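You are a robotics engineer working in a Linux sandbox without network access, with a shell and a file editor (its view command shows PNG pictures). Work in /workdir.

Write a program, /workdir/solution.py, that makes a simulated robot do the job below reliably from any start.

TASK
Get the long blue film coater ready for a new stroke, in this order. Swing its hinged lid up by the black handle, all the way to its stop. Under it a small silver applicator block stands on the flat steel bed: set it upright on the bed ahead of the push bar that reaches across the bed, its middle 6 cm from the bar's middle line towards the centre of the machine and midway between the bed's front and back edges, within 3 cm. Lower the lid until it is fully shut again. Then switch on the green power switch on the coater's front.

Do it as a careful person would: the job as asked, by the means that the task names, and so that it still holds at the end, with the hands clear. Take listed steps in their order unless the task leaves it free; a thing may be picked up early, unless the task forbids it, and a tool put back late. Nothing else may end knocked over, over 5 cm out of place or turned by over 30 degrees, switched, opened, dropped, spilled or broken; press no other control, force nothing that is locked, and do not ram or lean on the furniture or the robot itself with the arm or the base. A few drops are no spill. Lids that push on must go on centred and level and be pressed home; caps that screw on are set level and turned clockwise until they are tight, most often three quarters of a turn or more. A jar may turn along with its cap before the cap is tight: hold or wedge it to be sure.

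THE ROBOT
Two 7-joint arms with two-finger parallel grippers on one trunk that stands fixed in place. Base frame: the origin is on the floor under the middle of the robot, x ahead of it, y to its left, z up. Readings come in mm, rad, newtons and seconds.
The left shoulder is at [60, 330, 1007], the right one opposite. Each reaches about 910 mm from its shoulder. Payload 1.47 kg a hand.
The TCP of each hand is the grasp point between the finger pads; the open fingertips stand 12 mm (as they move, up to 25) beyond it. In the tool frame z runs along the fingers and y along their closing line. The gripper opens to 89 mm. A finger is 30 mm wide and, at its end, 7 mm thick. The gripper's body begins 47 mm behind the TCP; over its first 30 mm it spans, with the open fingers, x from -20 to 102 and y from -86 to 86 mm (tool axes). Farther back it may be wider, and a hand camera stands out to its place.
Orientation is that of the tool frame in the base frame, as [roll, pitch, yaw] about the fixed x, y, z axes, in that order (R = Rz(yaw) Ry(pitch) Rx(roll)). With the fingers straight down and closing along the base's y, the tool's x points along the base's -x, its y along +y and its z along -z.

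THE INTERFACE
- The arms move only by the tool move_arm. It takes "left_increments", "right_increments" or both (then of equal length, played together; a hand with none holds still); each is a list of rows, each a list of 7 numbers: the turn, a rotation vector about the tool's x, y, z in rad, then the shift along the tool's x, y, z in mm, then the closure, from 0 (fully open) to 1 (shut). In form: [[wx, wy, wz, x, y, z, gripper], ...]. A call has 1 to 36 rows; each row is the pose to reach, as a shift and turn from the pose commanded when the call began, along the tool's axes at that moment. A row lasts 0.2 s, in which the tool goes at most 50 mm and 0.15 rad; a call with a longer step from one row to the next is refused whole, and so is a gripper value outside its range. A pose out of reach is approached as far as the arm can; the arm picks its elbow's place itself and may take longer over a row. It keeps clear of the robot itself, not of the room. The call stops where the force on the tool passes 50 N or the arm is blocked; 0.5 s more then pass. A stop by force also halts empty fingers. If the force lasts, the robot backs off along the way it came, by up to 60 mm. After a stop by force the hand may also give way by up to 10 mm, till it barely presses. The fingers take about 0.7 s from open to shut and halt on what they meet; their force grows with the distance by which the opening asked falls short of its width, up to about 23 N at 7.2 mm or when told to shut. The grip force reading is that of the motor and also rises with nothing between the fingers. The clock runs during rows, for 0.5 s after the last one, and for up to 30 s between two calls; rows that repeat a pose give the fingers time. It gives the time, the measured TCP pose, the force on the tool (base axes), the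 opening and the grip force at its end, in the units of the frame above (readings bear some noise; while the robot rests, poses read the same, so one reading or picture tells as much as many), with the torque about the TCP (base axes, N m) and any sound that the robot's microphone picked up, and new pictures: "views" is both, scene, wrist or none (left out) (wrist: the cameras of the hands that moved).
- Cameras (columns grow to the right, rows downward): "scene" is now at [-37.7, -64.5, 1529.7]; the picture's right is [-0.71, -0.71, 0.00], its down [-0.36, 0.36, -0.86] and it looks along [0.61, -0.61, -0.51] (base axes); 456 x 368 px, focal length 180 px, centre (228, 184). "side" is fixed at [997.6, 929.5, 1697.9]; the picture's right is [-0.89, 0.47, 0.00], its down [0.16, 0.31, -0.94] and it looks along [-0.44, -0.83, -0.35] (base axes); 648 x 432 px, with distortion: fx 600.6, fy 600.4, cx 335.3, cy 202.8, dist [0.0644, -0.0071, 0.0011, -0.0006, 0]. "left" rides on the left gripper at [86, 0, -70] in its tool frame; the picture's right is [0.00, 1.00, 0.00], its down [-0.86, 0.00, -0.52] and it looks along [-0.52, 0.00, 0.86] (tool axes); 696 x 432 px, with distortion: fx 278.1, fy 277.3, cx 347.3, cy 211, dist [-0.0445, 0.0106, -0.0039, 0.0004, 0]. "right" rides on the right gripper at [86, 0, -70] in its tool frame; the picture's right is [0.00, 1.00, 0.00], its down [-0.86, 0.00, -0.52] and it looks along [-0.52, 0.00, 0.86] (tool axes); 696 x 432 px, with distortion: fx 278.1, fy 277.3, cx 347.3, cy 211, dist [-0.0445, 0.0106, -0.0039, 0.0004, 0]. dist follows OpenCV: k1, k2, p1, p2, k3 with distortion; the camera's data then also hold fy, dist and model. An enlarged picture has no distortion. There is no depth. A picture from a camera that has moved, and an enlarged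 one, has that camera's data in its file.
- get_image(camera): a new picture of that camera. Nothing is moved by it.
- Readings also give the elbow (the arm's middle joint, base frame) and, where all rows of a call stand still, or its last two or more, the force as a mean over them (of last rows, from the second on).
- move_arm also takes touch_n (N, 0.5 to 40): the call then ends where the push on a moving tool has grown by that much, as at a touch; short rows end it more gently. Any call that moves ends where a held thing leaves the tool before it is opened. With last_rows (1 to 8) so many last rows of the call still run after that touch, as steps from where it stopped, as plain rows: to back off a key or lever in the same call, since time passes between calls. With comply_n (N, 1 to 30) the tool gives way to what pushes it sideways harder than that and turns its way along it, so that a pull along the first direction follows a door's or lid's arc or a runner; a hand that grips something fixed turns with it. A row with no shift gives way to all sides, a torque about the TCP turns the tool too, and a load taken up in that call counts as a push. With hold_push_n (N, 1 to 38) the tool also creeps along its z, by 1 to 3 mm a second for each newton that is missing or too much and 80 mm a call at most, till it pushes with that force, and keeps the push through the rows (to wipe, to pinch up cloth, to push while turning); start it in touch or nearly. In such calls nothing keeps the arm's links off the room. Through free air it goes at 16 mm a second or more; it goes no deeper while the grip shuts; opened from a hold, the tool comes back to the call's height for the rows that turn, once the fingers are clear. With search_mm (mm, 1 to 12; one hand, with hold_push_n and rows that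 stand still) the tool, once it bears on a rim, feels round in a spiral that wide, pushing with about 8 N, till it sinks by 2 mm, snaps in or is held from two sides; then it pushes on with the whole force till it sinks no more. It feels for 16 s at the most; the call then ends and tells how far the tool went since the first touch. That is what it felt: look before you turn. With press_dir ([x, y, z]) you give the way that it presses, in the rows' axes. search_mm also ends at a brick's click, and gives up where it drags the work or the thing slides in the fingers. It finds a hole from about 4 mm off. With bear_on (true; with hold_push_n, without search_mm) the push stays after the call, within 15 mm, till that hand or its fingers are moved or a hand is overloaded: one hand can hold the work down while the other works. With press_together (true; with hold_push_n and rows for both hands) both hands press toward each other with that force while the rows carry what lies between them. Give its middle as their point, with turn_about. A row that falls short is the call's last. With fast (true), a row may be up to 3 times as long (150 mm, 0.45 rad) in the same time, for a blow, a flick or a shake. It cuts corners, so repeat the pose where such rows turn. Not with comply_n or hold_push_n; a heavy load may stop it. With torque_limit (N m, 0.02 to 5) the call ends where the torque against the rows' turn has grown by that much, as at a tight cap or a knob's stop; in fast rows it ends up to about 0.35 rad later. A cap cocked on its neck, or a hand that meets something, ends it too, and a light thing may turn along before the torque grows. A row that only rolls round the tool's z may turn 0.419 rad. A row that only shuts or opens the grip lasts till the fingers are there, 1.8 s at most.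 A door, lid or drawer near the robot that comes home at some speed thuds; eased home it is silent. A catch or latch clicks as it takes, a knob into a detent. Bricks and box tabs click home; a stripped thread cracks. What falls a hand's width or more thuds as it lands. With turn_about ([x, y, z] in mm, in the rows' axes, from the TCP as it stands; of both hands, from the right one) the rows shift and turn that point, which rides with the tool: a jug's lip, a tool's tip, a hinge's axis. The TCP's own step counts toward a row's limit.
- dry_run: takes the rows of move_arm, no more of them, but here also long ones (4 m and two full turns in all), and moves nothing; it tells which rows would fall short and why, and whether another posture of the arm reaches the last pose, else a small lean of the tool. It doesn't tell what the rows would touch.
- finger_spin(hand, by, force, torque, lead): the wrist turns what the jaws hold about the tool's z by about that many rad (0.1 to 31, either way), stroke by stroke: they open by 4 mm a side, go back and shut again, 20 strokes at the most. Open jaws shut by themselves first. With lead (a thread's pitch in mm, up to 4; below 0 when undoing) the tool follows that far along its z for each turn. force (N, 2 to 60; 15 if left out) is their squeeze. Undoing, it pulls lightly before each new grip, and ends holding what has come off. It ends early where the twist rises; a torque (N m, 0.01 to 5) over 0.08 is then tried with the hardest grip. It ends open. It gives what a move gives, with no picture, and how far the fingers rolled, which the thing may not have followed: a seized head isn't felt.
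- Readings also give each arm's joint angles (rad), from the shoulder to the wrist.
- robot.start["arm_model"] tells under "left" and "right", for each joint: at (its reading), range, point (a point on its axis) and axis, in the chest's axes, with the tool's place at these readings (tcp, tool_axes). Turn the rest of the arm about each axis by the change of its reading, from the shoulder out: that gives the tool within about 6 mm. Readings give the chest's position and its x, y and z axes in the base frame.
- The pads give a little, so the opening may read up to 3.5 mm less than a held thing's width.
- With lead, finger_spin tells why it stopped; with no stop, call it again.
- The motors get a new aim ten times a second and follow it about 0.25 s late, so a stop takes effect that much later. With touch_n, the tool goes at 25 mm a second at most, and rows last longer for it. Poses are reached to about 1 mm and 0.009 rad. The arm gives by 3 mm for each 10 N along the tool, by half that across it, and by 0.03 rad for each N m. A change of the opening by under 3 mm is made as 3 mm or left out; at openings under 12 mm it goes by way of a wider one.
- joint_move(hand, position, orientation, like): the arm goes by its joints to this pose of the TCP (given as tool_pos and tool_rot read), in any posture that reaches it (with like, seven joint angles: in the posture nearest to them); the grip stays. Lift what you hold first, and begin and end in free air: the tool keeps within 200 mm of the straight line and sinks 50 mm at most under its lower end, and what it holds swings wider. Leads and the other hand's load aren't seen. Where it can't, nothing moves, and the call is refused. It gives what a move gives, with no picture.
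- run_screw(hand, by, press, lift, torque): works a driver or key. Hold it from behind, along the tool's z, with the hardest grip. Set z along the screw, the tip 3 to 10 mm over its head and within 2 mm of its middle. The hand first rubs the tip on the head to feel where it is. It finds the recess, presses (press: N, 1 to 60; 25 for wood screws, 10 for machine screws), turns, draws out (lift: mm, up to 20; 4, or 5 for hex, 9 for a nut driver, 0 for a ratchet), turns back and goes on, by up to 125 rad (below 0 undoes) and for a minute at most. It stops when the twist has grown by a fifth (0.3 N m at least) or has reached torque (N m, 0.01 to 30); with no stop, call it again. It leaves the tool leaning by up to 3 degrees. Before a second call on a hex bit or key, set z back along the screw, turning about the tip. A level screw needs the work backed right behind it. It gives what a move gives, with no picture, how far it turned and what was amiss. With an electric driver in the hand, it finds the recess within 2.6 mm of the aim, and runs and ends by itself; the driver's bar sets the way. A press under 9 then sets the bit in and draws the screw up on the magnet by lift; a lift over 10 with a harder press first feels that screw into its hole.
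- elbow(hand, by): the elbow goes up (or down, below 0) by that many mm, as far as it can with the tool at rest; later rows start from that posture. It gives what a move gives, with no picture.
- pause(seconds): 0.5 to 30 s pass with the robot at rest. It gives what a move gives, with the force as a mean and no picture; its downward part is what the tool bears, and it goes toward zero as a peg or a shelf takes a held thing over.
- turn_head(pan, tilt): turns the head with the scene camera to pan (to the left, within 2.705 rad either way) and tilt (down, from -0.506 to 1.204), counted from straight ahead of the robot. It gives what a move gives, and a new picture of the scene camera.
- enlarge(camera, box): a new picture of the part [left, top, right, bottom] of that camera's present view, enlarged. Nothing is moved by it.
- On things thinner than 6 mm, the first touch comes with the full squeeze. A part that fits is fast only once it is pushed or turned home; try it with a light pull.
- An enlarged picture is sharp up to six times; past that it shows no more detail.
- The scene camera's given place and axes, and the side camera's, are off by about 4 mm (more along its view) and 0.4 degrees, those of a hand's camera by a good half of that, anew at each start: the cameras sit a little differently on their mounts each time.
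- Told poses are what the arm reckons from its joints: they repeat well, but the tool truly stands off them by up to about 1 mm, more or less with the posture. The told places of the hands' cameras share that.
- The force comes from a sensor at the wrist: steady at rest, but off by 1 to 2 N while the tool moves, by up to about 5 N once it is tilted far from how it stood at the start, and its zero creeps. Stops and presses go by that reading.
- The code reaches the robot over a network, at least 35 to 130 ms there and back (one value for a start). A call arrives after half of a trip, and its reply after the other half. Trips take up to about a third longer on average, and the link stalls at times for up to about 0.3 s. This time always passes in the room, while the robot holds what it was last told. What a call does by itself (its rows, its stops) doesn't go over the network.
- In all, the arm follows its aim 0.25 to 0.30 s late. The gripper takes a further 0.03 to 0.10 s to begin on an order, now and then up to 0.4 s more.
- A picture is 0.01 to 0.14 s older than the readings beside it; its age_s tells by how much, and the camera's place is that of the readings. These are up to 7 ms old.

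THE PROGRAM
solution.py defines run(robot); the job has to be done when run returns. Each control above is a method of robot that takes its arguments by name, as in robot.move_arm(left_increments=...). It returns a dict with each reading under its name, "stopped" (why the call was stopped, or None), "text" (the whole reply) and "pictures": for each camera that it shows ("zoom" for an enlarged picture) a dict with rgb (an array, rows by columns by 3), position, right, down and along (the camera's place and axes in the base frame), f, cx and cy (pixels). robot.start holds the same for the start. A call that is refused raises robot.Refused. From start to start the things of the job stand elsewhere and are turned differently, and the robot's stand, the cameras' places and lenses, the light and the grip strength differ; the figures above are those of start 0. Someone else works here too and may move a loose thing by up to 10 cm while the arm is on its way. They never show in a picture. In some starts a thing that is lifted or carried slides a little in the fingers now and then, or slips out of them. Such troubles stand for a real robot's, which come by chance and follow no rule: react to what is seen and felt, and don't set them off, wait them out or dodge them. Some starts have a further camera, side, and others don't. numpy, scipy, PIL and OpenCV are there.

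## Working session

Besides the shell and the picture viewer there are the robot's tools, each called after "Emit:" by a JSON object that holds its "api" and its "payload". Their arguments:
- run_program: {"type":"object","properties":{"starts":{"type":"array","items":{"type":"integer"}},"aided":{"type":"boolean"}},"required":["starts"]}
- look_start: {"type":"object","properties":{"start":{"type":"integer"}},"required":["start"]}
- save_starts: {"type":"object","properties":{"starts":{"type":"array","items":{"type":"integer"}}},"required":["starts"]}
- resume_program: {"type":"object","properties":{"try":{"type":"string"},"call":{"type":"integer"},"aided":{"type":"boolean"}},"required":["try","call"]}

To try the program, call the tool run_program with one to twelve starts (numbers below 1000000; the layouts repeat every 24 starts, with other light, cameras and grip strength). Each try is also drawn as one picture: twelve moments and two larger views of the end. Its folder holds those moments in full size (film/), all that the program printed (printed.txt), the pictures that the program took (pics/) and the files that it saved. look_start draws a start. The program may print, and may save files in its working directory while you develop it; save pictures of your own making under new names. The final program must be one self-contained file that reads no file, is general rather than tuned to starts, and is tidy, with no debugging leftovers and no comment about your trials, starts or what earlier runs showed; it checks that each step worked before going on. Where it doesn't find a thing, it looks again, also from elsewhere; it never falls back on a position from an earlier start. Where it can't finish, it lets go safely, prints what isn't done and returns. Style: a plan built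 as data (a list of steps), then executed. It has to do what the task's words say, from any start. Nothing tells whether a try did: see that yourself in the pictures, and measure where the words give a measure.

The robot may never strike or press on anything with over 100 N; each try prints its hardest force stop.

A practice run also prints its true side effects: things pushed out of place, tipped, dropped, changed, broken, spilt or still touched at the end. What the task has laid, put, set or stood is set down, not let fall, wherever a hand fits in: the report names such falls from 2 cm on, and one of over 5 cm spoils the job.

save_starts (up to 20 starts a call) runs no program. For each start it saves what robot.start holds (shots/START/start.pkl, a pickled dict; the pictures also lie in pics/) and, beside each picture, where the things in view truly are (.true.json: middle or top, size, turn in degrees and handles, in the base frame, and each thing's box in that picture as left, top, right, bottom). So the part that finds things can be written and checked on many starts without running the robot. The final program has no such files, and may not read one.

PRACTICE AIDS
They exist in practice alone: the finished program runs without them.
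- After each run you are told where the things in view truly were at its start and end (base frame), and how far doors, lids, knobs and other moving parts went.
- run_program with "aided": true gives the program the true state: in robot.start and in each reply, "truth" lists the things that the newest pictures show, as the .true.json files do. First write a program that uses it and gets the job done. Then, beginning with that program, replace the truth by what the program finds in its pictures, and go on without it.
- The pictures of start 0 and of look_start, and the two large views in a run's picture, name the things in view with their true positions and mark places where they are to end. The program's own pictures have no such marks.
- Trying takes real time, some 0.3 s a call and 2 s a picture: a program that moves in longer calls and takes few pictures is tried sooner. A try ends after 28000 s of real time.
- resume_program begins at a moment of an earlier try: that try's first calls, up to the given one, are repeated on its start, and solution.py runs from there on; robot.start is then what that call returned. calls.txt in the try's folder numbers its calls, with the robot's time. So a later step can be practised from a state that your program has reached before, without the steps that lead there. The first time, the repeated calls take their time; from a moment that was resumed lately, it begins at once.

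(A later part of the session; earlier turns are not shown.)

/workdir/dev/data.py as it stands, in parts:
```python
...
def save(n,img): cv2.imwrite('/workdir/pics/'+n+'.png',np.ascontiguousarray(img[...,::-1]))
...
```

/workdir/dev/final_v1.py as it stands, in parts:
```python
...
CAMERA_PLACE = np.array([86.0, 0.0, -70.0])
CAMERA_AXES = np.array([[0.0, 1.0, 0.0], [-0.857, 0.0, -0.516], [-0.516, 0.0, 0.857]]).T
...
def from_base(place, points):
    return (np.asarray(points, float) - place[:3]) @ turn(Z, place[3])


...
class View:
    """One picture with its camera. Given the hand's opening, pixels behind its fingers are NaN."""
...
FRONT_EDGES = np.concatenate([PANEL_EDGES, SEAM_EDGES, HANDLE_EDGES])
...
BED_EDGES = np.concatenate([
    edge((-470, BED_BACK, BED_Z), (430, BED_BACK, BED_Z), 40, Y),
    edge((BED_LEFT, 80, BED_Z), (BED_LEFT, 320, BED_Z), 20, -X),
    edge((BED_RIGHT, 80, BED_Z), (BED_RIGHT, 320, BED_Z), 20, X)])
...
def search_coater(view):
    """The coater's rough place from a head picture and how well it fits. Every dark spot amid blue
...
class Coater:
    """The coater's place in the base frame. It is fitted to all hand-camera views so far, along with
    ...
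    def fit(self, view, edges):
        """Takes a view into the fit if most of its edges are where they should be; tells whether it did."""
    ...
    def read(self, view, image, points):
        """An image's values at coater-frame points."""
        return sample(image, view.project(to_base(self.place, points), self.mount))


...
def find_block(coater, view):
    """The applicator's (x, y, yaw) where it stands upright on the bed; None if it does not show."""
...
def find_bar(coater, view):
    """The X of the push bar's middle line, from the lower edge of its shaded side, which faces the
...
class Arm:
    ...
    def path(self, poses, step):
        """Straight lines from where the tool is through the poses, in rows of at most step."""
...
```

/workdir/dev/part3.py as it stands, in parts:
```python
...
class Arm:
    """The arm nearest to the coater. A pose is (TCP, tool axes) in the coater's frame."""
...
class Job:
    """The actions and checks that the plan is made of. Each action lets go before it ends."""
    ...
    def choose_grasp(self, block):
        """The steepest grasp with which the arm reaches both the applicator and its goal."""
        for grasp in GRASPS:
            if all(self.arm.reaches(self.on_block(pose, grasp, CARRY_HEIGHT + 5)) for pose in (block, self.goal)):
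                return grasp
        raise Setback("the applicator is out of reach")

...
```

```bash
cd /workdir && for s in 120 125 126; do echo == $s; awk '/Done: swing/{f=1} /Done: set/{f=0} f' runs/018_start$s/log.txt | cut -c1-170; done; for s in 124 125 126; do echo == $s; sed -n 26,46p runs/017_start$s/calls.txt | tr '\n' ';'; echo; done
```

```text
== 120
## Done: swing the lid up to its stop.
22 move_ 4 t 39.6 p [ -0.  109.8 300.2] F [0.  0.4 0.1] w 37.3 q [ 0.5 -0.4 -0.4  1.6 -0.9  1.2 -0.7]  
23 move_ 14 t 43.0 p [-99.2  69.3 169.1] F [ 0.2 -0.1  0. ] w 37.3 q [ 0.4 -0.3 -0.2  1.8 -0.9  1.1  1.2]  
24 move_ 1 t 44.3 p [-100.6   70.2  170.4] F [-0.1 -0.1  0.1] w 88.8 q [ 0.4 -0.3 -0.2  1.8 -0.9  1.1  1.2]  
    25 fit True 58 [ 1.3  0.8 -2.4  0.1] [ 1.5  1.8  3.9  0.  -0.1  0.1]
    25 find_bar -364.5 [-364.5, 0.96, 0.74, 0.11]
    25 find_block [-127.  209.    0.] [-127.  209.    0.] 0.90 0.37 true [-124.6  209.4  -39.6] -0.1
26 move_ 4 t 47.0 p [-199.5  119.6  101.5] F [-0.1  0.1  0.2] w 88.8 q [ 0.3  0.1 -0.2  1.5 -0.7  1.1  1.1]  
27 move_ 3 t 48.2 p [-127.3  170.8   33.8] F [0.  0.1 0.5] w 74.0 q [ 0.2  0.1 -0.3  1.6 -0.4  1.   0.8]  
    28 find_block [-127.   208.    -0.5] [-127.   208.    -0.5] 0.70 0.33 true [-124.6  209.4  -39.6] -0.1
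29 move_ 15 t 53.1 p [-127.   208.2  -28.3] F [-0.1  0.1  0.5] w 74.0 q [ 0.1  0.3 -0.3  1.6 -0.3  0.8  0.8]  
30 move_ 3 t 54.2 p [-126.9  208.1  -29.5] F [0.  0.1 0.5] w 74.0 q [ 0.1  0.3 -0.3  1.6 -0.3  0.8  0.8]  
31 move_ 2 t 56.2 p [-127.3  208.3  -29.3] F [1.5 0.4 0.1] w 50.0 q [ 0.1  0.3 -0.3  1.6 -0.3  0.8  0.8]  
32 move_ 5 t 57.8 p [-127.4  208.3  -13.6] F [-0.1 -0.2 -5.4] w 50.0 q [ 0.1  0.3 -0.3  1.6 -0.3  0.9  0.8]  
33 move_ 3 t 58.9 p [-127.3  207.8  -13.2] F [-0.3  0.  -5.2] w 50.0 q [ 0.1  0.3 -0.3  1.6 -0.3  0.9  0.8]  
34 move_ 18 t 66.8 p [-304.3  191.3  -12.8] F [ 0.   0.1 -4.9] w 50.0 q [ 0.2  0.8 -0.3  0.7 -0.2  1.3  0.9]  
35 move_ 14 t 70.5 p [-304.7  190.9  -29.1] F [ 0.4 -0.  -2.7] w 50.0 q [ 0.2  0.8 -0.3  0.8 -0.2  1.2  0.9] stopped in row 14 (right hand): the force on the tool changed
36 move_ 2 t 71.9 p [-304.7  190.9  -29.2] F [-0.1  0.2  0.3] w 66.7 q [ 0.2  0.8 -0.3  0.8 -0.2  1.2  0.9]  
37 move_ 5 t 73.7 p [-304.5  153.4   30.5] F [0.  0.3 0.3] w 66.7 q [ 0.3  0.8 -0.3  0.7 -0.2  1.3  0.9]  
38 move_ 4 t 75.2 p [-200.   119.4   99.9] F [-0.4  0.2  0.9] w 66.7 q [ 0.5  0.1 -0.4  1.5 -0.6  1.   1.1]  
39 move_ 4 t 77.4 p [-100.6   70.9  169.3] F [0.2 0.5 0.5] w 88.8 q [ 0.5 -0.3 -0.3  1.8 -1.   1.1  1.2]  
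    40 fit True 58 [ 1.3  0.7 -2.3  0.1] [ 1.6  2.   3.8  0.1 -0.1  0.1]
    40 find_bar -364.5 [-364.5, 0.96, 0.78, 0.29]
    40 find_block [-307.   192.     0.5] [-307.   192.     0.5] 0.72 0.31 true [-304.4  192.8  -39.7] -0.1
## The applicator stands 3 mm from its place.
== 125
## Done: swing the lid up to its stop.
22 move_ 4 t 40.7 p [  0.8 109.6 299. ] F [-0.4  0.4 -0.4] w 37.2 q [ 0.6 -0.5 -0.5  1.7 -1.   1.2 -0.7]  
23 move_ 14 t 44.1 p [-100.    69.4  170.8] F [-0.2  0.2 -0.2] w 37.2 q [ 0.4 -0.4 -0.2  1.9 -0.9  1.1  1.2]  
24 joint 0 t 45.4 p [-100.4   69.5  170.7] F [-0.2  0.2 -0.1] w 37.2 q [ 0.  -0.4  0.   2.  -0.8  1.   1.1]  
25 move_ 1 t 46.8 p [-99.5  69.8 170.6] F [-0.3  0.3  0. ] w 88.8 q [ 0.  -0.4  0.   2.  -0.8  1.   1.1]  
    26 fit True 58 [ 0.8 -1.3  0.5 -0.1] [-0.3  0.7 -4.2 -0.  -0.2  0.1]
    26 find_bar -363.5 [-363.5, 0.95, 0.78, 0.05]
    26 find_block [-218.  189.    0.] [-218.  189.    0.] 0.80 0.33 true [-218.2  192.6  -42.5] 0.1
27 move_ 4 t 49.5 p [-199.5  119.9  100.1] F [-0.3  0.1 -0.1] w 88.8 q [ 0.1 -0.   0.   1.7 -0.7  1.   1.1]  
28 move_ 2 t 51.3 p [-218.4  152.    32.3] F [-0.   0.3  0.2] w 73.9 q [ 0.   0.2 -0.   1.5 -0.5  1.1  1. ]  
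    29 find_block [-219.   190.     0.5] [-219.   190.     0.5] 0.70 0.39 true [-218.2  192.6  -42.5] 0.1
30 move_ 15 t 55.3 p [-218.6  189.9  -26.2] F [-0.3  0.3  0.1] w 73.9 q [-0.   0.3 -0.   1.6 -0.5  0.9  0.9]  
31 move_ 3 t 56.5 p [-218.7  189.6  -26. ] F [-0.3  0.1  0.2] w 73.9 q [-0.   0.3 -0.   1.6 -0.5  0.9  0.9]  
32 move_ 2 t 58.0 p [-218.7  189.8  -26.1] F [-0.6  0.6  0.2] w 50.1 q [-0.   0.3 -0.   1.6 -0.5  0.9  0.9]  
33 move_ 4 t 59.4 p [-219.2  190.5  -13.9] F [ 0.1  0.2 -5.6] w 50.1 q [-0.   0.3 -0.   1.5 -0.4  0.9  0.9]  
34 move_ 3 t 60.6 p [-219.2  189.9  -13.9] F [-0.1 -0.  -5.3] w 50.1 q [-0.   0.3 -0.   1.5 -0.4  0.9  0.9]  
35 move_ 9 t 62.9 p [-250.3  189.5  -10.3] F [-0.8 -0.1 -2.3] w 50.1 q [ 0.   0.4 -0.   1.4 -0.5  1.   1. ] stopped in row 5 (right hand): the force on the tool changed b
36 move_ 16 t 64.1 p [-249.   190.7  -10.3] F [-0.4 -0.8 -2.2] w 50.1 q [ 0.   0.4 -0.   1.4 -0.5  1.   1. ] stopped in row 3 (right hand): the force on the tool changed 
37 move_ 2 t 65.3 p [-249.1  190.7  -10.3] F [-0.3  0.3  0.3] w 74.8 q [ 0.   0.4 -0.   1.4 -0.5  1.   1. ]  
38 move_ 5 t 66.9 p [-249.6  152.6   49.3] F [0.1 0.4 0.2] w 74.5 q [ 0.1  0.3 -0.   1.3 -0.5  1.1  1. ]  
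39 move_ 2 t 68.8 p [-200.5  121.   100.3] F [-0.1  0.4  0.3] w 74.8 q [ 0.1  0.  -0.   1.7 -0.7  1.   1.1]  
## Could not yet set the applicator ahead of the push bar: the hand was stopped on its way.
40 move_ 4 t 70.4 p [-99.5  68.8 169.4] F [-0.3  0.3  0.3] w 88.8 q [ 0.1 -0.4 -0.   2.  -0.8  1.   1.1]  
    41 fit True 58 [ 0.8 -1.3  0.4 -0.1] [-0.4  0.6 -4.2 -0.  -0.2  0.1]
    41 find_bar -363.5 [-363.5, 0.94, 0.77, 0.05]
    41 find_block [-249.   191.     0.5] [-249.   191.     0.5] 0.75 0.36 true [-249.3  193.9  -42.4] 0.1
42 move_ 4 t 73.3 p [-200.3  120.3  101.4] F [-0.2  0.2  0. ] w 88.8 q [ 0.1 -0.  -0.   1.7 -0.7  1.   1.1]  
43 move_ 3 t 74.7 p [-248.6  153.2   32.3] F [-0.1  0.1 -0.1] w 74.5 q [ 0.1  0.3 -0.   1.4 -0.4  1.1  1. ]  
    44 find_block [-249.   191.    -0.5] [-249.   191.    -0.5] 0.70 0.39 true [-249.3  193.9  -42.4] 0.1
45 move_ 15 t 78.8 p [-248.3  191.   -26.6] F [-0.1  0.1  0.1] w 74.8 q [ 0.   0.4 -0.   1.4 -0.5  1.   1. ]  
46 move_ 3 t 80.0 p [-248.6  190.7  -26.4] F [-0.1  0.2  0.3] w 74.8 q [ 0.   0.4 -0.   1.4 -0.5  1.   1. ]  
47 move_ 2 t 81.5 p [-248.9  190.7  -26.6] F [-0.7  0.7  0.2] w 50.1 q [ 0.   0.4 -0.   1.4 -0.5  1.   1. ]  
48 move_ 4 t 82.9 p [-248.4  190.9  -13.2] F [ 0.   0.  -5.4] w 50.1 q [ 0.   0.4 -0.   1.4 -0.4  1.   1. ]  
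49 move_ 3 t 84.2 p [-248.4  191.3  -13. ] F [ 0.1  0.2 -5.2] w 50.1 q [ 0.   0.4 -0.   1.4 -0.4  1.   1. ]  
50 move_ 6 t 87.0 p [-304.   190.7  -14.1] F [-0.3  0.1 -5.1] w 50.1 q [ 0.1  0.6 -0.   1.1 -0.4  1.1  1. ]  
51 move_ 13 t 90.2 p [-303.7  190.9  -26.5] F [ 0.3 -0.4 -3. ] w 50.1 q [ 0.1  0.6 -0.   1.2 -0.5  1.1  1. ] stopped in row 13 (right hand): the force on the tool changed
52 move_ 2 t 91.4 p [-303.7  190.9  -26.5] F [-0.1  0.2  0.3] w 65.5 q [ 0.1  0.6 -0.   1.2 -0.5  1.1  1. ]  
53 move_ 5 t 93.8 p [-304.4  153.4   32.6] F [-0.4  0.1  0.2] w 65.5 q [ 0.1  0.5 -0.   1.1 -0.5  1.2  1. ]  
54 move_ 4 t 95.4 p [-199.5  119.7  100.7] F [-0.4  0.2  0.2] w 65.5 q [ 0.1 -0.  -0.1  1.7 -0.7  1.   1.1]  
55 move_ 4 t 97.7 p [-101.6   70.6  169.8] F [-0.1  0.1  0.2] w 88.8 q [ 0.1 -0.4 -0.1  2.  -0.8  1.   1.1]  
    56 fit True 58 [ 0.9 -1.3  0.4 -0.1] [-0.4  0.6 -4.2 -0.  -0.2  0.1]
    56 find_bar -363.5 [-363.5, 0.96, 0.78, 0.35]
    56 find_block [-304.   192.     0.5] [-304.   192.     0.5] 0.70 0.30 true [-304.5  193.8  -42.4] 0.1
## The applicator stands 2 mm from its place.
== 126
## Done: swing the lid up to its stop.
22 move_ 4 t 39.1 p [ -0.2 109.3 300.1] F [ 0.8 -0.8  0.3] w 37.1 q [ 0.6 -0.5 -0.5  1.7 -1.   1.2 -0.7]  
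23 move_ 14 t 42.7 p [-99.4  69.9 170.5] F [ 0.6 -0.6  0.9] w 37.1 q [ 0.4 -0.4 -0.2  1.9 -0.9  1.1  1.2]  
24 joint 0 t 43.9 p [-100.    69.6  170.2] F [-0.  -0.7  0.7] w 37.1 q [ 0.1 -0.4 -0.   2.  -0.8  1.   1.1]  
25 move_ 1 t 45.2 p [-99.3  70.7 169.8] F [ 0.4 -0.8  0.6] w 88.6 q [ 0.1 -0.4 -0.   2.  -0.8  1.   1.1]  
    26 fit True 57 [ 0.  -1.1  0.8 -0.1] [ 1.5  1.8  1.5 -0.   0.1  0.2]
    26 find_bar -363.0 [-363.0, 0.92, 0.8, 0.09]
    26 find_block [-199.  236.    0.] [-199.  236.    0.] 0.75 0.31 true [-197.6  239.1  -42.8] 0.1
27 move_ 4 t 47.6 p [-200.2  120.1  100.8] F [ 0.1 -0.5  0.6] w 88.6 q [ 0.1  0.   0.   1.7 -0.7  1.   1.1]  
28 move_ 3 t 49.6 p [-198.9  198.1   32.7] F [ 0.2 -0.5  0.3] w 74.5 q [-0.   0.3 -0.   1.4 -0.4  1.   0.8]  
    29 find_block [-199.   237.    -0.5] [-199.   237.    -0.5] 0.73 0.41 true [-197.6  239.1  -42.8] 0.1
30 move_ 15 t 53.7 p [-199.2  237.2  -26.4] F [ 0.4 -0.5  0.2] w 74.5 q [-0.1  0.4 -0.1  1.4 -0.4  0.9  0.8]  
31 move_ 3 t 55.6 p [-199.3  236.9  -26.4] F [ 0.4 -0.5  0.4] w 74.5 q [-0.1  0.4 -0.1  1.4 -0.4  0.9  0.8]  
32 move_ 2 t 57.1 p [-198.8  237.1  -26.1] F [-0.1  0.5  2.3] w 50.0 q [-0.1  0.4 -0.1  1.4 -0.4  0.9  0.8]  
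33 move_ 4 t 58.5 p [-199.2  236.6  -13.6] F [ 0.5 -0.5 -4.8] w 50.0 q [-0.1  0.4 -0.1  1.4 -0.4  0.9  0.8]  
34 move_ 3 t 59.7 p [-199.1  236.9  -14. ] F [ 0.3 -0.4 -5.2] w 50.0 q [-0.1  0.4 -0.1  1.4 -0.4  0.9  0.8]  
35 move_ 12 t 64.8 p [-303.9  190.9  -13.2] F [ 0.3 -0.6 -5. ] w 50.0 q [ 0.1  0.6 -0.   1.1 -0.4  1.1  1. ]  
36 move_ 14 t 68.1 p [-303.3  190.6  -26.3] F [ 0.8 -1.  -1.7] w 50.0 q [ 0.1  0.6 -0.   1.2 -0.4  1.1  1. ] stopped in row 14 (right hand): the force on the tool changed
37 move_ 2 t 69.4 p [-303.3  190.6  -26.4] F [ 0.2 -0.4  0.1] w 64.8 q [ 0.1  0.6 -0.   1.2 -0.4  1.1  1. ]  
38 move_ 5 t 71.0 p [-303.7  152.5   33.5] F [ 0.2 -0.5  0.2] w 64.8 q [ 0.1  0.5 -0.   1.1 -0.4  1.2  1. ]  
39 move_ 4 t 72.5 p [-199.   121.1   99.8] F [ 0.9 -0.5  0.4] w 64.8 q [ 0.2 -0.  -0.1  1.7 -0.7  1.   1.1]  
40 move_ 4 t 73.9 p [-99.5  69.3 168.7] F [ 0.1 -0.6  0. ] w 88.9 q [ 0.1 -0.4 -0.1  2.  -0.9  1.   1.1]  
    41 fit True 58 [ 0.1 -1.1  0.8 -0.1] [ 1.5  1.8  1.5 -0.   0.1  0.2]
    41 find_bar -363.5 [-363.5, 0.93, 0.8, 0.31]
    41 find_block [-305.  190.    0.] [-305.  190.    0.] 0.76 0.32 true [-304.4  193.1  -42.8] 0.1
## The applicator stands 2 mm from its place.
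== 124
26 49.1 s get_image;27 51.2 s move_arm;28 53.2 s move_arm;29 53.2 s get_image;30 58.0 s move_arm;31 59.1 s move_arm;32 60.5 s move_arm;33 61.9 s move_arm;34 63.1 s move_arm;35 67.2 s move_arm;36 68.5 s move_arm;37 69.7 s move_arm;38 71.2 s move_arm;39 72.6 s move_arm;40 74.0 s move_arm;41 74.0 s get_image;42 76.1 s move_arm;43 77.3 s move_arm;44 77.3 s get_image;45 78.7 s move_arm;46 78.8 s get_image;
== 125
26 47.8 s get_image;27 50.8 s move_arm;28 52.0 s move_arm;29 52.1 s get_image;30 56.8 s move_arm;31 58.0 s move_arm;32 59.4 s move_arm;33 60.9 s move_arm;34 62.1 s move_arm;35 64.4 s move_arm;36 65.8 s move_arm;37 67.0 s move_arm;38 68.7 s move_arm;39 69.7 s move_arm;40 72.0 s move_arm;41 72.1 s get_image;42 75.2 s move_arm;43 76.6 s move_arm;44 76.7 s get_image;45 81.6 s move_arm;46 82.8 s move_arm;
== 126
26 45.6 s get_image;27 48.4 s move_arm;28 49.7 s move_arm;29 49.8 s get_image;30 52.8 s move_arm;31 55.2 s move_arm;32 56.4 s move_arm;33 57.8 s move_arm;34 57.8 s get_image;35 60.0 s move_arm;36 61.4 s move_arm;37 61.5 s get_image;38 65.4 s move_arm;39 66.6 s move_arm;40 68.0 s move_arm;41 69.6 s move_arm;42 70.8 s move_arm;43 74.1 s move_arm;44 77.4 s move_arm;45 78.6 s move_arm;46 80.2 s move_arm;
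```

```bash
cd /workdir && cat > solution.py <<'E'
def run(robot):
    s = robot.start
    print(s["text"][:900])
    r = robot.get_image(camera="right")
    print([t for t in r.get("truth", []) if "appl" in str(t)])
E
```

```text
(no output)
```

Emit:
{"api": "resume_program", "payload": {"try": "runs/017_start120", "call": 34, "aided": true}}

```text
start 120: the program ran to its end; ended at 63 s after 1 calls; force stops 0; side effects: applicator is still touched; picture: runs/019_start120/film.png
truly, at the start (base frame, mm): film coater lid middle [610.0, -547.0, 1128.0], turned to -0.0 degrees (shut 0.0, open 75.0); film coater power switch middle [601.0, -219.0, 892.0], turned to -12.0 degrees (shut -12.0, open 12.0); film coater speed dial middle [341.0, -468.0, 906.0], turned to 0.0 degrees (shut 0.0, open 120.0); film coater home button middle [412.0, -400.0, 885.0], slid to -0.0 (shut 0.0, open 2.0); film coater coat button middle [443.0, -369.0, 885.0], slid to -0.0 (shut 0.0, open 2.0); film coater vacuum button middle [473.0, -339.0, 885.0], slid to -0.0 (shut 0.0, open 2.0); film coater heat button middle [543.0, -272.0, 874.0], slid to -0.0 (shut 0.0, open 2.0)
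truly, at the end (base frame, mm): film coater lid middle [723.0, -660.0, 1251.0], turned to 75.0 degrees (shut 0.0, open 75.0); film applicator middle [752.0, -401.0, 1050.0], turned -135.0 degrees; film coater starting mark top [803.0, -336.0, 1038.0], turned -135.0 degrees; film coater power switch middle [601.0, -219.0, 892.0], turned to -12.0 degrees (shut -12.0, open 12.0); film coater push bar middle [866.0, -307.0, 1055.0], slid to 0.0 (shut 0.0, open 200.0); film coater heat button middle [543.0, -272.0, 874.0], slid to -0.0 (shut 0.0, open 2.0); film coater vacuum button middle [473.0, -339.0, 885.0], slid to -0.0 (shut 0.0, open 2.0); film coater coat button middle [443.0, -369.0, 885.0], slid to -0.0 (shut 0.0, open 2.0); film coater home button middle [412.0, -400.0, 885.0], slid to -0.0 (shut 0.0, open 2.0)
truly, parts that move: film coater lid turns from 0 (shut) to 75 (open) degrees: -0 at the start, -0 to 75 on the way, 75 at the end; film coater power switch turns from -12 (shut) to 12 (open) degrees: -12 at the start, -12 to -12 on the way, -12 at the end; film coater speed dial turns from 0 (shut) to 120 (open) degrees: 0 at the start, 0 to 0 on the way, 0 at the end; film coater home button slides from 0 (shut) to 2 (open) mm: -0 at the start, -0 to -0 on the way, -0 at the end; film coater coat button slides from 0 (shut) to 2 (open) mm: -0 at the start, -0 to -0 on the way, -0 at the end; film coater vacuum button slides from 0 (shut) to 2 (open) mm: -0 at the start, -0 to -0 on the way, -0 at the end; film coater heat button slides from 0 (shut) to 2 (open) mm: -0 at the start, -0 to -0 on the way, -0 at the end; film coater push bar slides from 0 (shut) to 200 (open) mm: 0 at the start, 0 to 0 on the way, 0 at the end
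time_s: 63.0
left_tool_pos: [327.3, 330.2, 1229.5]
left_tool_rot: [-3.142, 0.0, -3.14]
left_ft_force: [-0.1, -0.1, 0.2]
left_ft_torque: [0.03, -0.01, 0.0]
left_width: 88.8
left_grip_force: 0.0
left_joint angles: [1.56, -0.915, -0.569, 1.688, -0.559, 2.203, -2.306]
left_elbow: [85.8, 535.1, 1220.9]
right_tool_pos: [750.0, -399.6, 1083.2]
right_tool_rot: [-3.138, -0.56, -0.792]
right_ft_force: [0.9, 0.2, -1.7]
right_ft_torque: [0.04, 0.07, -0.01]
right_width: 50.0
right_grip_force: 21.4
right_joint angles: [0.234, 0.471, -0.312, 1.283, -0.283, 1.009, 0.876]
right_elbow: [236.0, -305.1, 1245.3]
right joints allow a turn about the tool's z of: [2.618, -4.014]
chest position: [-0.1, 0.1, 1007.1]
chest axes: [[1.0, 0.0, 0.0], [0.0, 1.0, 0.0], [0.0, 0.0, 1.0]]
head pan, tilt: [-0.74, 0.524]
stopped in row 10 (right hand): the force on the tool changed by as much as was asked; the commanded pose
[{'name': 'film applicator', 'centre': [752.0, -401.0, 1050.0], 'size': [50.0, 100.0, 40.0], 'yaw': -135.0, 'tilt': 0, 'foot_top_z': [1030.0, 1070.0]}]
```

```bash
cd /workdir && cat > solution.py <<'E'
def run(robot):
    s = robot.start
    side = "left" if abs(s["left_tool_pos"][2] - 1229.5) > 5 else "right"
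    print(side, s[side + "_tool_pos"], s[side + "_ft_force"], s[side + "_width"], str(s["stopped"])[:70])
    r = robot.get_image(camera=side)
    print([t for t in r.get("truth", []) if "appl" in str(t)])
E
```

```text
(no output)
```

Emit:
{"api": "resume_program", "payload": {"try": "runs/017_start120", "call": 64, "aided": true}}

```text
start 120: the program ran to its end; ended at 114 s after 1 calls; force stops 0; side effects: coater pusher is still touched; applicator is still touched; picture: runs/020_start120/film.png
truly, at the start (base frame, mm): film coater lid middle [610.0, -547.0, 1128.0], turned to -0.0 degrees (shut 0.0, open 75.0); film coater power switch middle [601.0, -219.0, 892.0], turned to -12.0 degrees (shut -12.0, open 12.0); film coater speed dial middle [341.0, -468.0, 906.0], turned to 0.0 degrees (shut 0.0, open 120.0); film coater home button middle [412.0, -400.0, 885.0], slid to -0.0 (shut 0.0, open 2.0); film coater coat button middle [443.0, -369.0, 885.0], slid to -0.0 (shut 0.0, open 2.0); film coater vacuum button middle [473.0, -339.0, 885.0], slid to -0.0 (shut 0.0, open 2.0); film coater heat button middle [543.0, -272.0, 874.0], slid to -0.0 (shut 0.0, open 2.0)
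truly, at the end (base frame, mm): film coater lid middle [723.0, -660.0, 1251.0], turned to 75.0 degrees (shut 0.0, open 75.0); film applicator middle [819.0, -320.0, 1061.0], turned -135.0 degrees; film coater starting mark top [803.0, -336.0, 1038.0], turned -135.0 degrees; film coater power switch middle [601.0, -219.0, 892.0], turned to -12.0 degrees (shut -12.0, open 12.0); film coater push bar middle [866.0, -307.0, 1055.0], slid to -0.0 (shut 0.0, open 200.0); film coater heat button middle [543.0, -272.0, 874.0], slid to -0.0 (shut 0.0, open 2.0); film coater vacuum button middle [473.0, -339.0, 885.0], slid to -0.0 (shut 0.0, open 2.0); film coater coat button middle [443.0, -369.0, 885.0], slid to -0.0 (shut 0.0, open 2.0)
truly, parts that move: film coater lid turns from 0 (shut) to 75 (open) degrees: -0 at the start, -0 to 75 on the way, 75 at the end; film coater power switch turns from -12 (shut) to 12 (open) degrees: -12 at the start, -12 to -12 on the way, -12 at the end; film coater speed dial turns from 0 (shut) to 120 (open) degrees: 0 at the start, 0 to 0 on the way, 0 at the end; film coater home button slides from 0 (shut) to 2 (open) mm: -0 at the start, -0 to -0 on the way, -0 at the end; film coater coat button slides from 0 (shut) to 2 (open) mm: -0 at the start, -0 to -0 on the way, -0 at the end; film coater vacuum button slides from 0 (shut) to 2 (open) mm: -0 at the start, -0 to -0 on the way, -0 at the end; film coater heat button slides from 0 (shut) to 2 (open) mm: -0 at the start, -0 to -0 on the way, -0 at the end; film coater push bar slides from 0 (shut) to 200 (open) mm: 0 at the start, 0 to 0 on the way, -0 at the end
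right [804.1, -305.3, 1087.7] [-0.1, -0.6, -5.8] 50.0 stopped in row 4 (right hand): the force on the tool changed by as muc
[{'name': 'film applicator', 'centre': [819.0, -320.0, 1061.0], 'size': [50.0, 100.0, 40.0], 'yaw': -135.0, 'tilt': 0, 'foot_top_z': [1041.0, 1081.0]}]
```

Emit:
{"api": "resume_program", "payload": {"try": "runs/017_start126", "call": 30, "aided": true}}

```text
start 126: the program ran to its end; ended at 53 s after 1 calls; force stops 0; side effects: none; picture: runs/021_start126/film.png
truly, at the start (base frame, mm): film coater lid middle [575.0, -582.0, 1128.0], turned to -0.0 degrees (shut 0.0, open 75.0); film coater power switch middle [566.0, -255.0, 892.0], turned to -12.0 degrees (shut -12.0, open 12.0); film coater coat button middle [407.0, -405.0, 885.0], slid to -0.0 (shut 0.0, open 2.0); film coater home button middle [377.0, -435.0, 885.0], slid to -0.0 (shut 0.0, open 2.0); film coater vacuum button middle [438.0, -374.0, 885.0], slid to -0.0 (shut 0.0, open 2.0); film coater speed dial middle [306.0, -504.0, 906.0], turned to 0.0 degrees (shut 0.0, open 120.0); film coater heat button middle [507.0, -308.0, 874.0], slid to -0.0 (shut 0.0, open 2.0)
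truly, at the end (base frame, mm): film coater lid middle [688.0, -695.0, 1251.0], turned to 75.0 degrees (shut 0.0, open 75.0); film applicator middle [726.0, -418.0, 1050.0], turned -140.0 degrees; film coater starting mark top [767.0, -371.0, 1038.0], turned -135.0 degrees; film coater power switch middle [566.0, -255.0, 892.0], turned to -12.0 degrees (shut -12.0, open 12.0); film coater push bar middle [831.0, -343.0, 1055.0], slid to 0.0 (shut 0.0, open 200.0); film coater heat button middle [507.0, -308.0, 874.0], slid to -0.0 (shut 0.0, open 2.0); film coater vacuum button middle [438.0, -374.0, 885.0], slid to -0.0 (shut 0.0, open 2.0); film coater coat button middle [407.0, -405.0, 885.0], slid to -0.0 (shut 0.0, open 2.0); film coater home button middle [377.0, -435.0, 885.0], slid to -0.0 (shut 0.0, open 2.0)
truly, parts that move: film coater lid turns from 0 (shut) to 75 (open) degrees: -0 at the start, -0 to 75 on the way, 75 at the end; film coater power switch turns from -12 (shut) to 12 (open) degrees: -12 at the start, -12 to -12 on the way, -12 at the end; film coater coat button slides from 0 (shut) to 2 (open) mm: -0 at the start, -0 to -0 on the way, -0 at the end; film coater home button slides from 0 (shut) to 2 (open) mm: -0 at the start, -0 to -0 on the way, -0 at the end; film coater vacuum button slides from 0 (shut) to 2 (open) mm: -0 at the start, -0 to -0 on the way, -0 at the end; film coater speed dial turns from 0 (shut) to 120 (open) degrees: 0 at the start, 0 to 0 on the way, 0 at the end; film coater heat button slides from 0 (shut) to 2 (open) mm: -0 at the start, -0 to -0 on the way, -0 at the end; film coater push bar slides from 0 (shut) to 200 (open) mm: 0 at the start, 0 to 0 on the way, 0 at the end
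right [716.9, -459.6, 1093.0] [-0.3, 0.3, -0.5] 74.5 stopped in row 11 (right hand): the force on the tool changed by as mu
[{'name': 'film applicator', 'centre': [726.0, -418.0, 1050.0], 'size': [50.0, 100.0, 40.0], 'yaw': -140.0, 'tilt': 0, 'foot_top_z': [1030.0, 1070.0]}]
```

Emit:
{"api": "resume_program", "payload": {"try": "runs/017_start124", "call": 35, "aided": true}}

```text
start 124: the program ran to its end; ended at 67 s after 1 calls; force stops 0; side effects: applicator is still touched; picture: runs/022_start124/film.png
truly, at the start (base frame, mm): film coater lid middle [547.0, 610.0, 1128.0], turned to -0.0 degrees (shut 0.0, open 75.0); film coater power switch middle [219.0, 601.0, 892.0], turned to -12.0 degrees (shut -12.0, open 12.0); film coater heat button middle [272.0, 543.0, 874.0], slid to -0.0 (shut 0.0, open 2.0); film coater vacuum button middle [339.0, 473.0, 885.0], slid to -0.0 (shut 0.0, open 2.0)
truly, at the end (base frame, mm): film coater lid middle [660.0, 723.0, 1251.0], turned to 75.0 degrees (shut 0.0, open 75.0); film applicator middle [378.0, 800.0, 1050.0], turned -45.0 degrees; film coater starting mark top [336.0, 803.0, 1038.0], turned -45.0 degrees; film coater power switch middle [219.0, 601.0, 892.0], turned to -12.0 degrees (shut -12.0, open 12.0); film coater push bar middle [307.0, 866.0, 1055.0], slid to 0.0 (shut 0.0, open 200.0); film coater coat button middle [369.0, 443.0, 885.0], slid to -0.0 (shut 0.0, open 2.0); film coater home button middle [400.0, 412.0, 885.0], slid to -0.0 (shut 0.0, open 2.0)
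truly, parts that move: film coater lid turns from 0 (shut) to 75 (open) degrees: -0 at the start, -0 to 75 on the way, 75 at the end; film coater power switch turns from -12 (shut) to 12 (open) degrees: -12 at the start, -12 to -12 on the way, -12 at the end; film coater heat button slides from 0 (shut) to 2 (open) mm: -0 at the start, -0 to -0 on the way, -0 at the end; film coater vacuum button slides from 0 (shut) to 2 (open) mm: -0 at the start, -0 to -0 on the way, -0 at the end; film coater speed dial turns from 0 (shut) to 120 (open) degrees: 0 at the start, 0 to 0 on the way, 0 at the end; film coater coat button slides from 0 (shut) to 2 (open) mm: -0 at the start, -0 to -0 on the way, -0 at the end; film coater home button slides from 0 (shut) to 2 (open) mm: -0 at the start, -0 to -0 on the way, -0 at the end; film coater push bar slides from 0 (shut) to 200 (open) mm: 0 at the start, 0 to 0 on the way, 0 at the end
left [374.0, 796.6, 1082.2] [0.9, 1.4, -2.4] 50.0 stopped in row 10 (left hand): the force on the tool changed by as muc
[{'name': 'film applicator', 'centre': [378.0, 800.0, 1050.0], 'size': [50.0, 100.0, 40.0], 'yaw': -45.0, 'tilt': 0, 'foot_top_z': [1030.0, 1070.0]}]
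```

```bash
cd /workdir && cp dev/final_v1.py solution.py && ls dev && cat runs/017_start120/pics/069_right.json | head -c 700; echo; cat > dev/replay.py <<'E'
import sys, json, glob, os, numpy as np
from PIL import Image
sys.path.insert(0, '/workdir/dev')
ns = {}
exec(''.join(open(f'/workdir/dev/part{i}.py').read() for i in (1, 2, 3)), ns)
globals().update(ns)
def load(f):
    d = json.load(open(f[:-4] + '.json')); d['rgb'] = np.array(Image.open(f).convert('RGB')); return d
def session(folder):
    """yields (name, coater, view, camera place in the coater frame)"""
    place, _ = search_coater(View(load(folder + '/pics/000_scene.png')))
    c = Coater(place)
    for f in sorted(glob.glob(folder + '/pics/*_right.png') + glob.glob(folder + '/pics/*_left.png')):
        if '/000_' in f: continue
        p = load(f); cam = from_base(c.place, np.array(p['position']))
        yield os.path.basename(f), c, p, cam
if __name__ == '__main__':
    for name, c, p, cam in session(sys.argv[1]):
        tool = np.column_stack([p['right'], p['down'], p['along']]) @ CAMERA_AXES.T
        tcp = from_base(c.place, np.array(p['position']) - tool @ CAMERA_PLACE)
        if tcp[1] < -90:
            print(name, tcp.round(), 'fit', c.fit(View(p, 88.7), FRONT_EDGES))
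        elif tcp[1] > 50 and tcp[2] < 200:
            hover = tcp[2] < 70
            v = View(p, 74 if hover else 88.7)
            ok = None if hover else c.fit(v, BED_EDGES)
            print(name, tcp.round(), 'fit', ok, c.place.round(1), 'bar', None if hover else (find_bar(c, v), np.round(find_bar.dbg, 2)), 'block', find_block(c, v), np.round(find_block.dbg[1:], 2))
E
python dev/replay.py runs/017_start120
```

```text
build.sh
cal.pkl
cal.py
data.py
ds.py
e1.py
e2.py
e3.py
e4.py
e5.py
e6.py
fault.py
fault2.py
final_v1.py
fits.py
geo.py
kin.py
lg.sh
lib.py
mont.py
part1.py
part2.py
part3.py
t1.py
t2.py
tb0.py
tb1.py
tb2.py
tb3.py
tb4.py
tb5.py
tb6.py
tc.py
tf.py
tr.py
vis.py
wrap.py
{"position": [572.8, -383.3, 1373.0], "right": [-0.7077, -0.7065, 0.0049], "down": [-0.6492, 0.6476, -0.399], "along": [0.2788, -0.2855, -0.9169], "f": 278.1, "cx": 347.3, "cy": 211.0, "fy": 277.3, "dist": [-0.0445, 0.0106, -0.0039, 0.0004, 0], "model": "radial", "age_s": 0.129}
005_right.png [  -0. -150.  137.] fit True
007_right.png [  -1. -130.   61.] fit True
031_right.png [-105.   70.  171.] fit True [ 455.2 -411.1 1092.2 -135. ] bar (np.float64(-364.5), array([-3.645e+02,  9.500e-01,  7.400e-01,  9.000e-02])) block [-127.  209.    0.] [0.89 0.38]
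035_right.png [-126.  171.   33.] fit None [ 455.2 -411.1 1092.2 -135. ] bar None block [-128.   209.    -0.5] [0.68 0.35]
051_right.png [-101.   70.  168.] fit True [ 455.2 -411.  1092.3 -135. ] bar (np.float64(-364.5), array([-3.645e+02,  9.500e-01,  7.600e-01,  1.000e-01])) block [-218.  202.    0.] [0.79 0.39]
054_right.png [-219.  165.   33.] fit None [ 455.2 -411.  1092.3 -135. ] bar None block [-218.   203.    -0.5] [0.73 0.34]
069_right.png [-102.   71.  170.] fit True [ 455.2 -411.  1092.4 -135. ] bar (np.float64(-364.5), array([-3.645e+02,  9.500e-01,  8.400e-01,  1.200e-01])) block [-252.   198.    -0.5] [0.79 0.36]
073_right.png [-253.  161.   33.] fit None [ 455.2 -411.  1092.4 -135. ] bar None block [-253.  200.    0.] [0.7  0.38]
088_right.png [-102.   70.  169.] fit True [ 455.2 -411.  1092.5 -135. ] bar (np.float64(-364.5), array([-364.5 ,    0.96,    0.76,    0.51])) block [-280.   198.    -1.5] [0.71 0.33]
091_right.png [-281.  161.   35.] fit None [ 455.2 -411.  1092.5 -135. ] bar None block [-281.   196.    -0.5] [0.69 0.39]
106_right.png [-102.   70.  169.] fit True [ 455.1 -410.8 1092.6 -135. ] bar (np.float64(-364.0), array([-3.64e+02,  9.70e-01,  7.10e-01,  3.20e-01])) block [-306.   188.     0.5] [0.75 0.35]
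131_right.png [-240. -114. -139.] fit True
139_right.png [  -2. -129.   61.] fit True
```

View /workdir/runs/017_start120/pics/069_right.png

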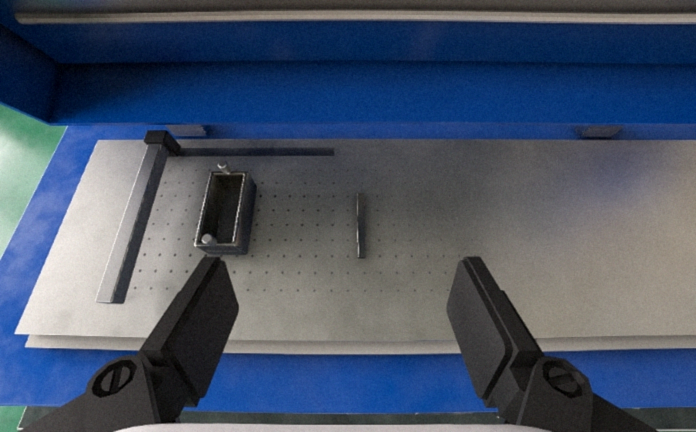

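```bash
cd /workdir && python - <<'E'
from PIL import Image
fs=['031','051','088','106']
W=Image.new('RGB',(1400,800))
for i,f in enumerate(fs):
    W.paste(Image.open(f'runs/017_start120/pics/{f}_right.png').crop((80,110,430,310)).resize((700,400),Image.LANCZOS),((i%2)*700,(i//2)*400))
W.save('/tmp/m.png')
E
```

```text
(no output)
```

View /tmp/m.png

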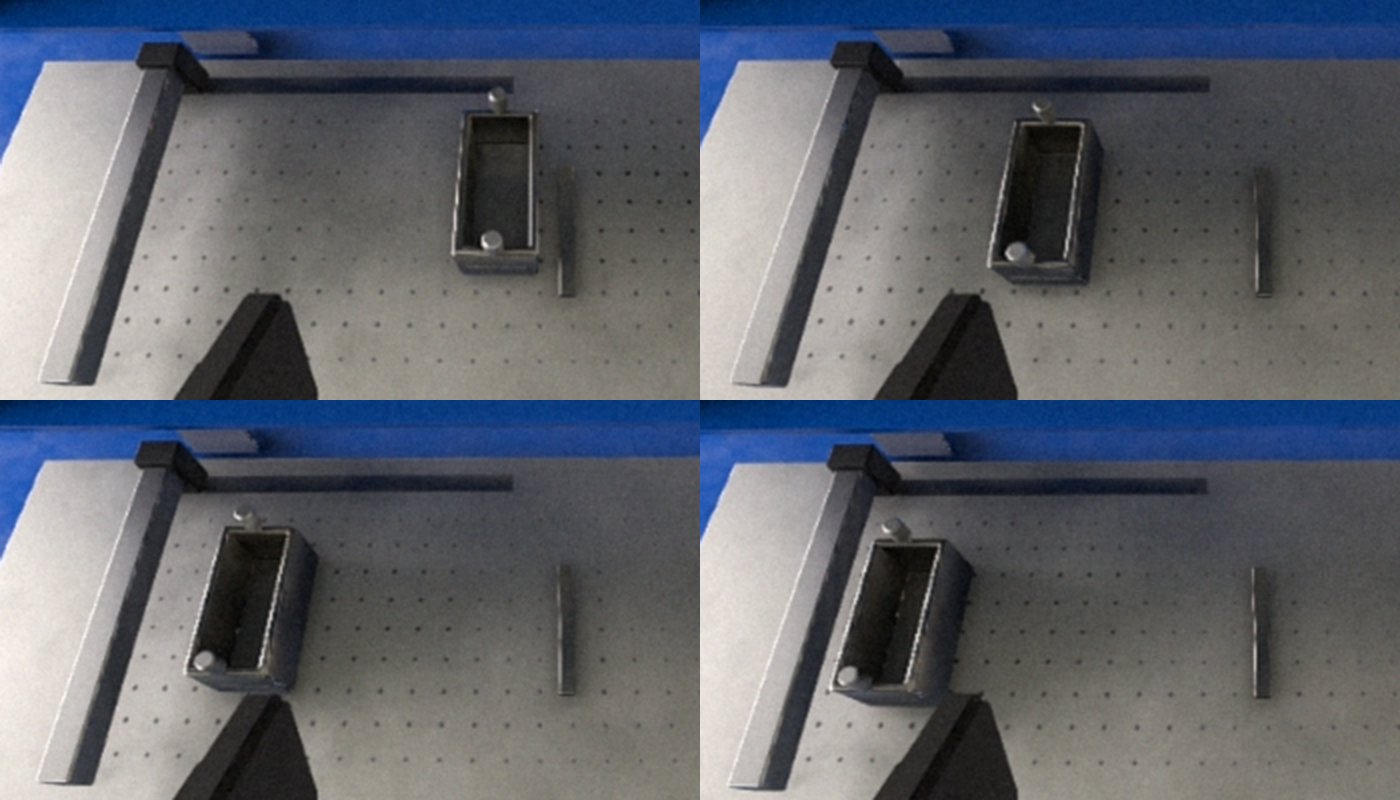

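```bash
cd /workdir && ls shots | head -30 | tr '\n' ' '; grep -h "find_block" runs/01[1-8]_start*/log.txt | head -0; for d in runs/01[1-8]_start*; do [ -f $d/log.txt ] && echo -n "$(basename $d) " && grep "find_block" $d/log.txt | sed 's/.*true//' | uniq | head -3 | tr '\n' '|' && echo; done
```

```text
0 1 10 11 12 13 14 15 16 17 18 19 2 20 21 22 23 3 4 5 6 7 8 9 011_start2  [-161.4  227.4  -41.1] 0.0| [-303.4  188.5  -41. ] -0.0|
012_start1  [-179.3  195.5  -42.3] -0.0| [-303.8  191.3  -42.3] -0.0|
012_start20  [-122.8  238.5  -41.2] -0.1| [-301.8  192.9  -41.3] -0.1|
012_start3  [-154.3  208.9  -43. ] 0.1| [-212.3  222.9  -43. ] -2.9| [-212.1  223.   -43.2] -2.9|
012_start4  [-199.8  259.4  -42.1] -0.1| [-303.9  193.9  -43. ] -0.1|
012_start5  [-217.3  192.6  -44. ] -0.0| [-302.2  194.   -43.9] -0.0|
012_start6  [-197.   239.8  -43.3] 0.1| [-197.1  239.6  -43.2] 0.1| [-197.1  239.6  -43.3] 0.1|
012_start7  [-258.7  258.7  -41.7] 0.1| [-301.8  191.5  -42.7] 0.1|
012_start9  [-188.2  231.8  -40.1] 0.1| [-217.1  181.5  -40.1] -0.9| [-217.1  180.1  -40.1] -0.9|
013_start11  [-116.7  213.3  -42.8] 0.0| [-304.1  194.   -42.8] 0.0|
013_start12  [-167.6  257.2  -40.1] 0.0| [-177.5  179.4  -41.1] -1.0| [-303.5  192.1  -41.1] 0.0|
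013_start13  [-231.8  255.6  -41.9] 0.0| [-234.   256.3  -41.8] 0.0| [-303.2  191.1  -42.8] 0.0|
013_start14  [-128.9  204.   -41.5] -0.1| [-302.9  194.3  -41.5] -0.1|
013_start15  [-233.1  231.7  -43.1] 0.2| [-302.4  190.3  -43.1] 0.2|
013_start16  [-115.9  182.3  -41.2] -0.0| [-303.3  193.1  -41.3] -0.0|
013_start23  [-118.7  201.7  -43.1] -0.0| [-303.3  192.4  -43.1] 0.0|
013_start6  [-197.   239.5  -43. ] 0.1| [-303.6  191.9  -43. ] 0.1|
013_start8  [-233.4  240.7  -42.5] 0.0| [-302.6  192.6  -42.5] 1.0|
014_start0  [-123.7  209.6  -41.7] -0.0| [-284.7  252.2  -40.7] -12.0| [-284.7  252.4  -40.7] -12.0|
014_start4  [-199.5  259.3  -41.7] -0.2| [-284.5  252.4  -41.7] -12.2| [-284.4  252.4  -41.6] -12.2|
015_start0  [-123.2  209.9  -42. ] -0.0| [-285.2  253.1  -40.9] -12.0| [-285.3  253.1  -40.9] -12.0|
015_start4  [-199.5  259.   -41.2] -0.2| [-224.2  258.3  -41.2] -4.2| [-167.3  132.9  -42.2] -39.2|
016_start10  [-121.8  214.2  -44.6] 0.1| [-302.1  192.3  -44.1] 0.1|
016_start17  [-158.9  209.8  -41.8] 0.1| [-303.7  192.1  -41.8] 0.1|
016_start18  [-197.   199.9  -42.1] 0.0| [-303.1  191.1  -42. ] 0.1|
016_start19  [-233.5  231.1  -41.8] -0.2| [-278.2  190.9  -41.8] -3.2| [-284.5  184.5  -41.8] -3.2|
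016_start21  [-168.4  239.5  -40.9] -0.0| [-304.9  193.6  -40.9] -0.0|
016_start22  [-176.5  178.2  -42.9] 0.1| [-303.9  190.4  -42.8] 0.1|
018_start120  [-124.6  209.4  -39.6] -0.1| [-304.4  192.8  -39.7] -0.1|
018_start125  [-218.2  192.6  -42.5] 0.1| [-249.3  193.9  -42.4] 0.1| [-304.5  193.8  -42.4] 0.1|
018_start126  [-197.6  239.1  -42.8] 0.1| [-304.4  193.1  -42.8] 0.1|
```

```bash
cd /workdir && cat > dev/reach.py <<'E'
import pickle, sys, types
sys.path.insert(0,'dev')
from replay import *
for s,place in ((0,(455.2,-411,1092.2,-135)),(1,(419.8,-446.4,1092.2,-135)),(4,(411,455.2,1092.2,-45))):
    st=pickle.load(open(f'shots/{s}/start.pkl','rb'))
    if s==4: place,_=search_coater(View(st['pictures']['scene'])); print(place)
    job=Job(types.SimpleNamespace(start=st)); job.coater=Coater(place); job.arm=Arm(job.robot,job.coater); job.bar=-364
    print(s,job.arm.side)
    for y in (310,295,280,250,200,130,90):
        row=[]
        for x in (-310,-280,-240,-200,-130,-60,-20):
            try: row.append(int(job.choose_grasp(np.array([x,y,0.]))[0]))
            except Setback: row.append('--')
        print(y,row)
E
python dev/reach.py
```

```text
0 right
310 ['--', 42, 50, 50, 58, 58, 58]
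295 ['--', 42, 50, 58, 58, 58, 58]
280 [42, 50, 50, 58, 58, 58, 58]
250 [50, 50, 58, 58, 58, 58, 58]
200 [50, 58, 58, 58, 58, 58, 58]
130 [58, 58, 58, 58, 58, 58, 58]
90 [58, 58, 58, 58, 58, 58, 58]
1 right
310 [42, 50, 58, 58, 58, 58, 58]
295 [50, 50, 58, 58, 58, 58, 58]
280 [50, 58, 58, 58, 58, 58, 58]
250 [58, 58, 58, 58, 58, 58, 58]
200 [58, 58, 58, 58, 58, 58, 58]
130 [58, 58, 58, 58, 58, 58, 58]
90 [58, 58, 58, 58, 58, 58, 58]
[ 400.28663816  446.08550845 1103.65126032  -45.52248844]
4 left
310 [58, 58, 58, 58, 58, 58, 58]
295 [58, 58, 58, 58, 58, 58, 58]
280 [58, 58, 58, 58, 58, 58, 58]
250 [58, 58, 58, 58, 58, 58, 58]
200 [58, 58, 58, 58, 58, 58, 58]
130 [58, 58, 58, 58, 58, 58, 58]
90 [58, 58, 58, 58, 58, 58, 58]
```

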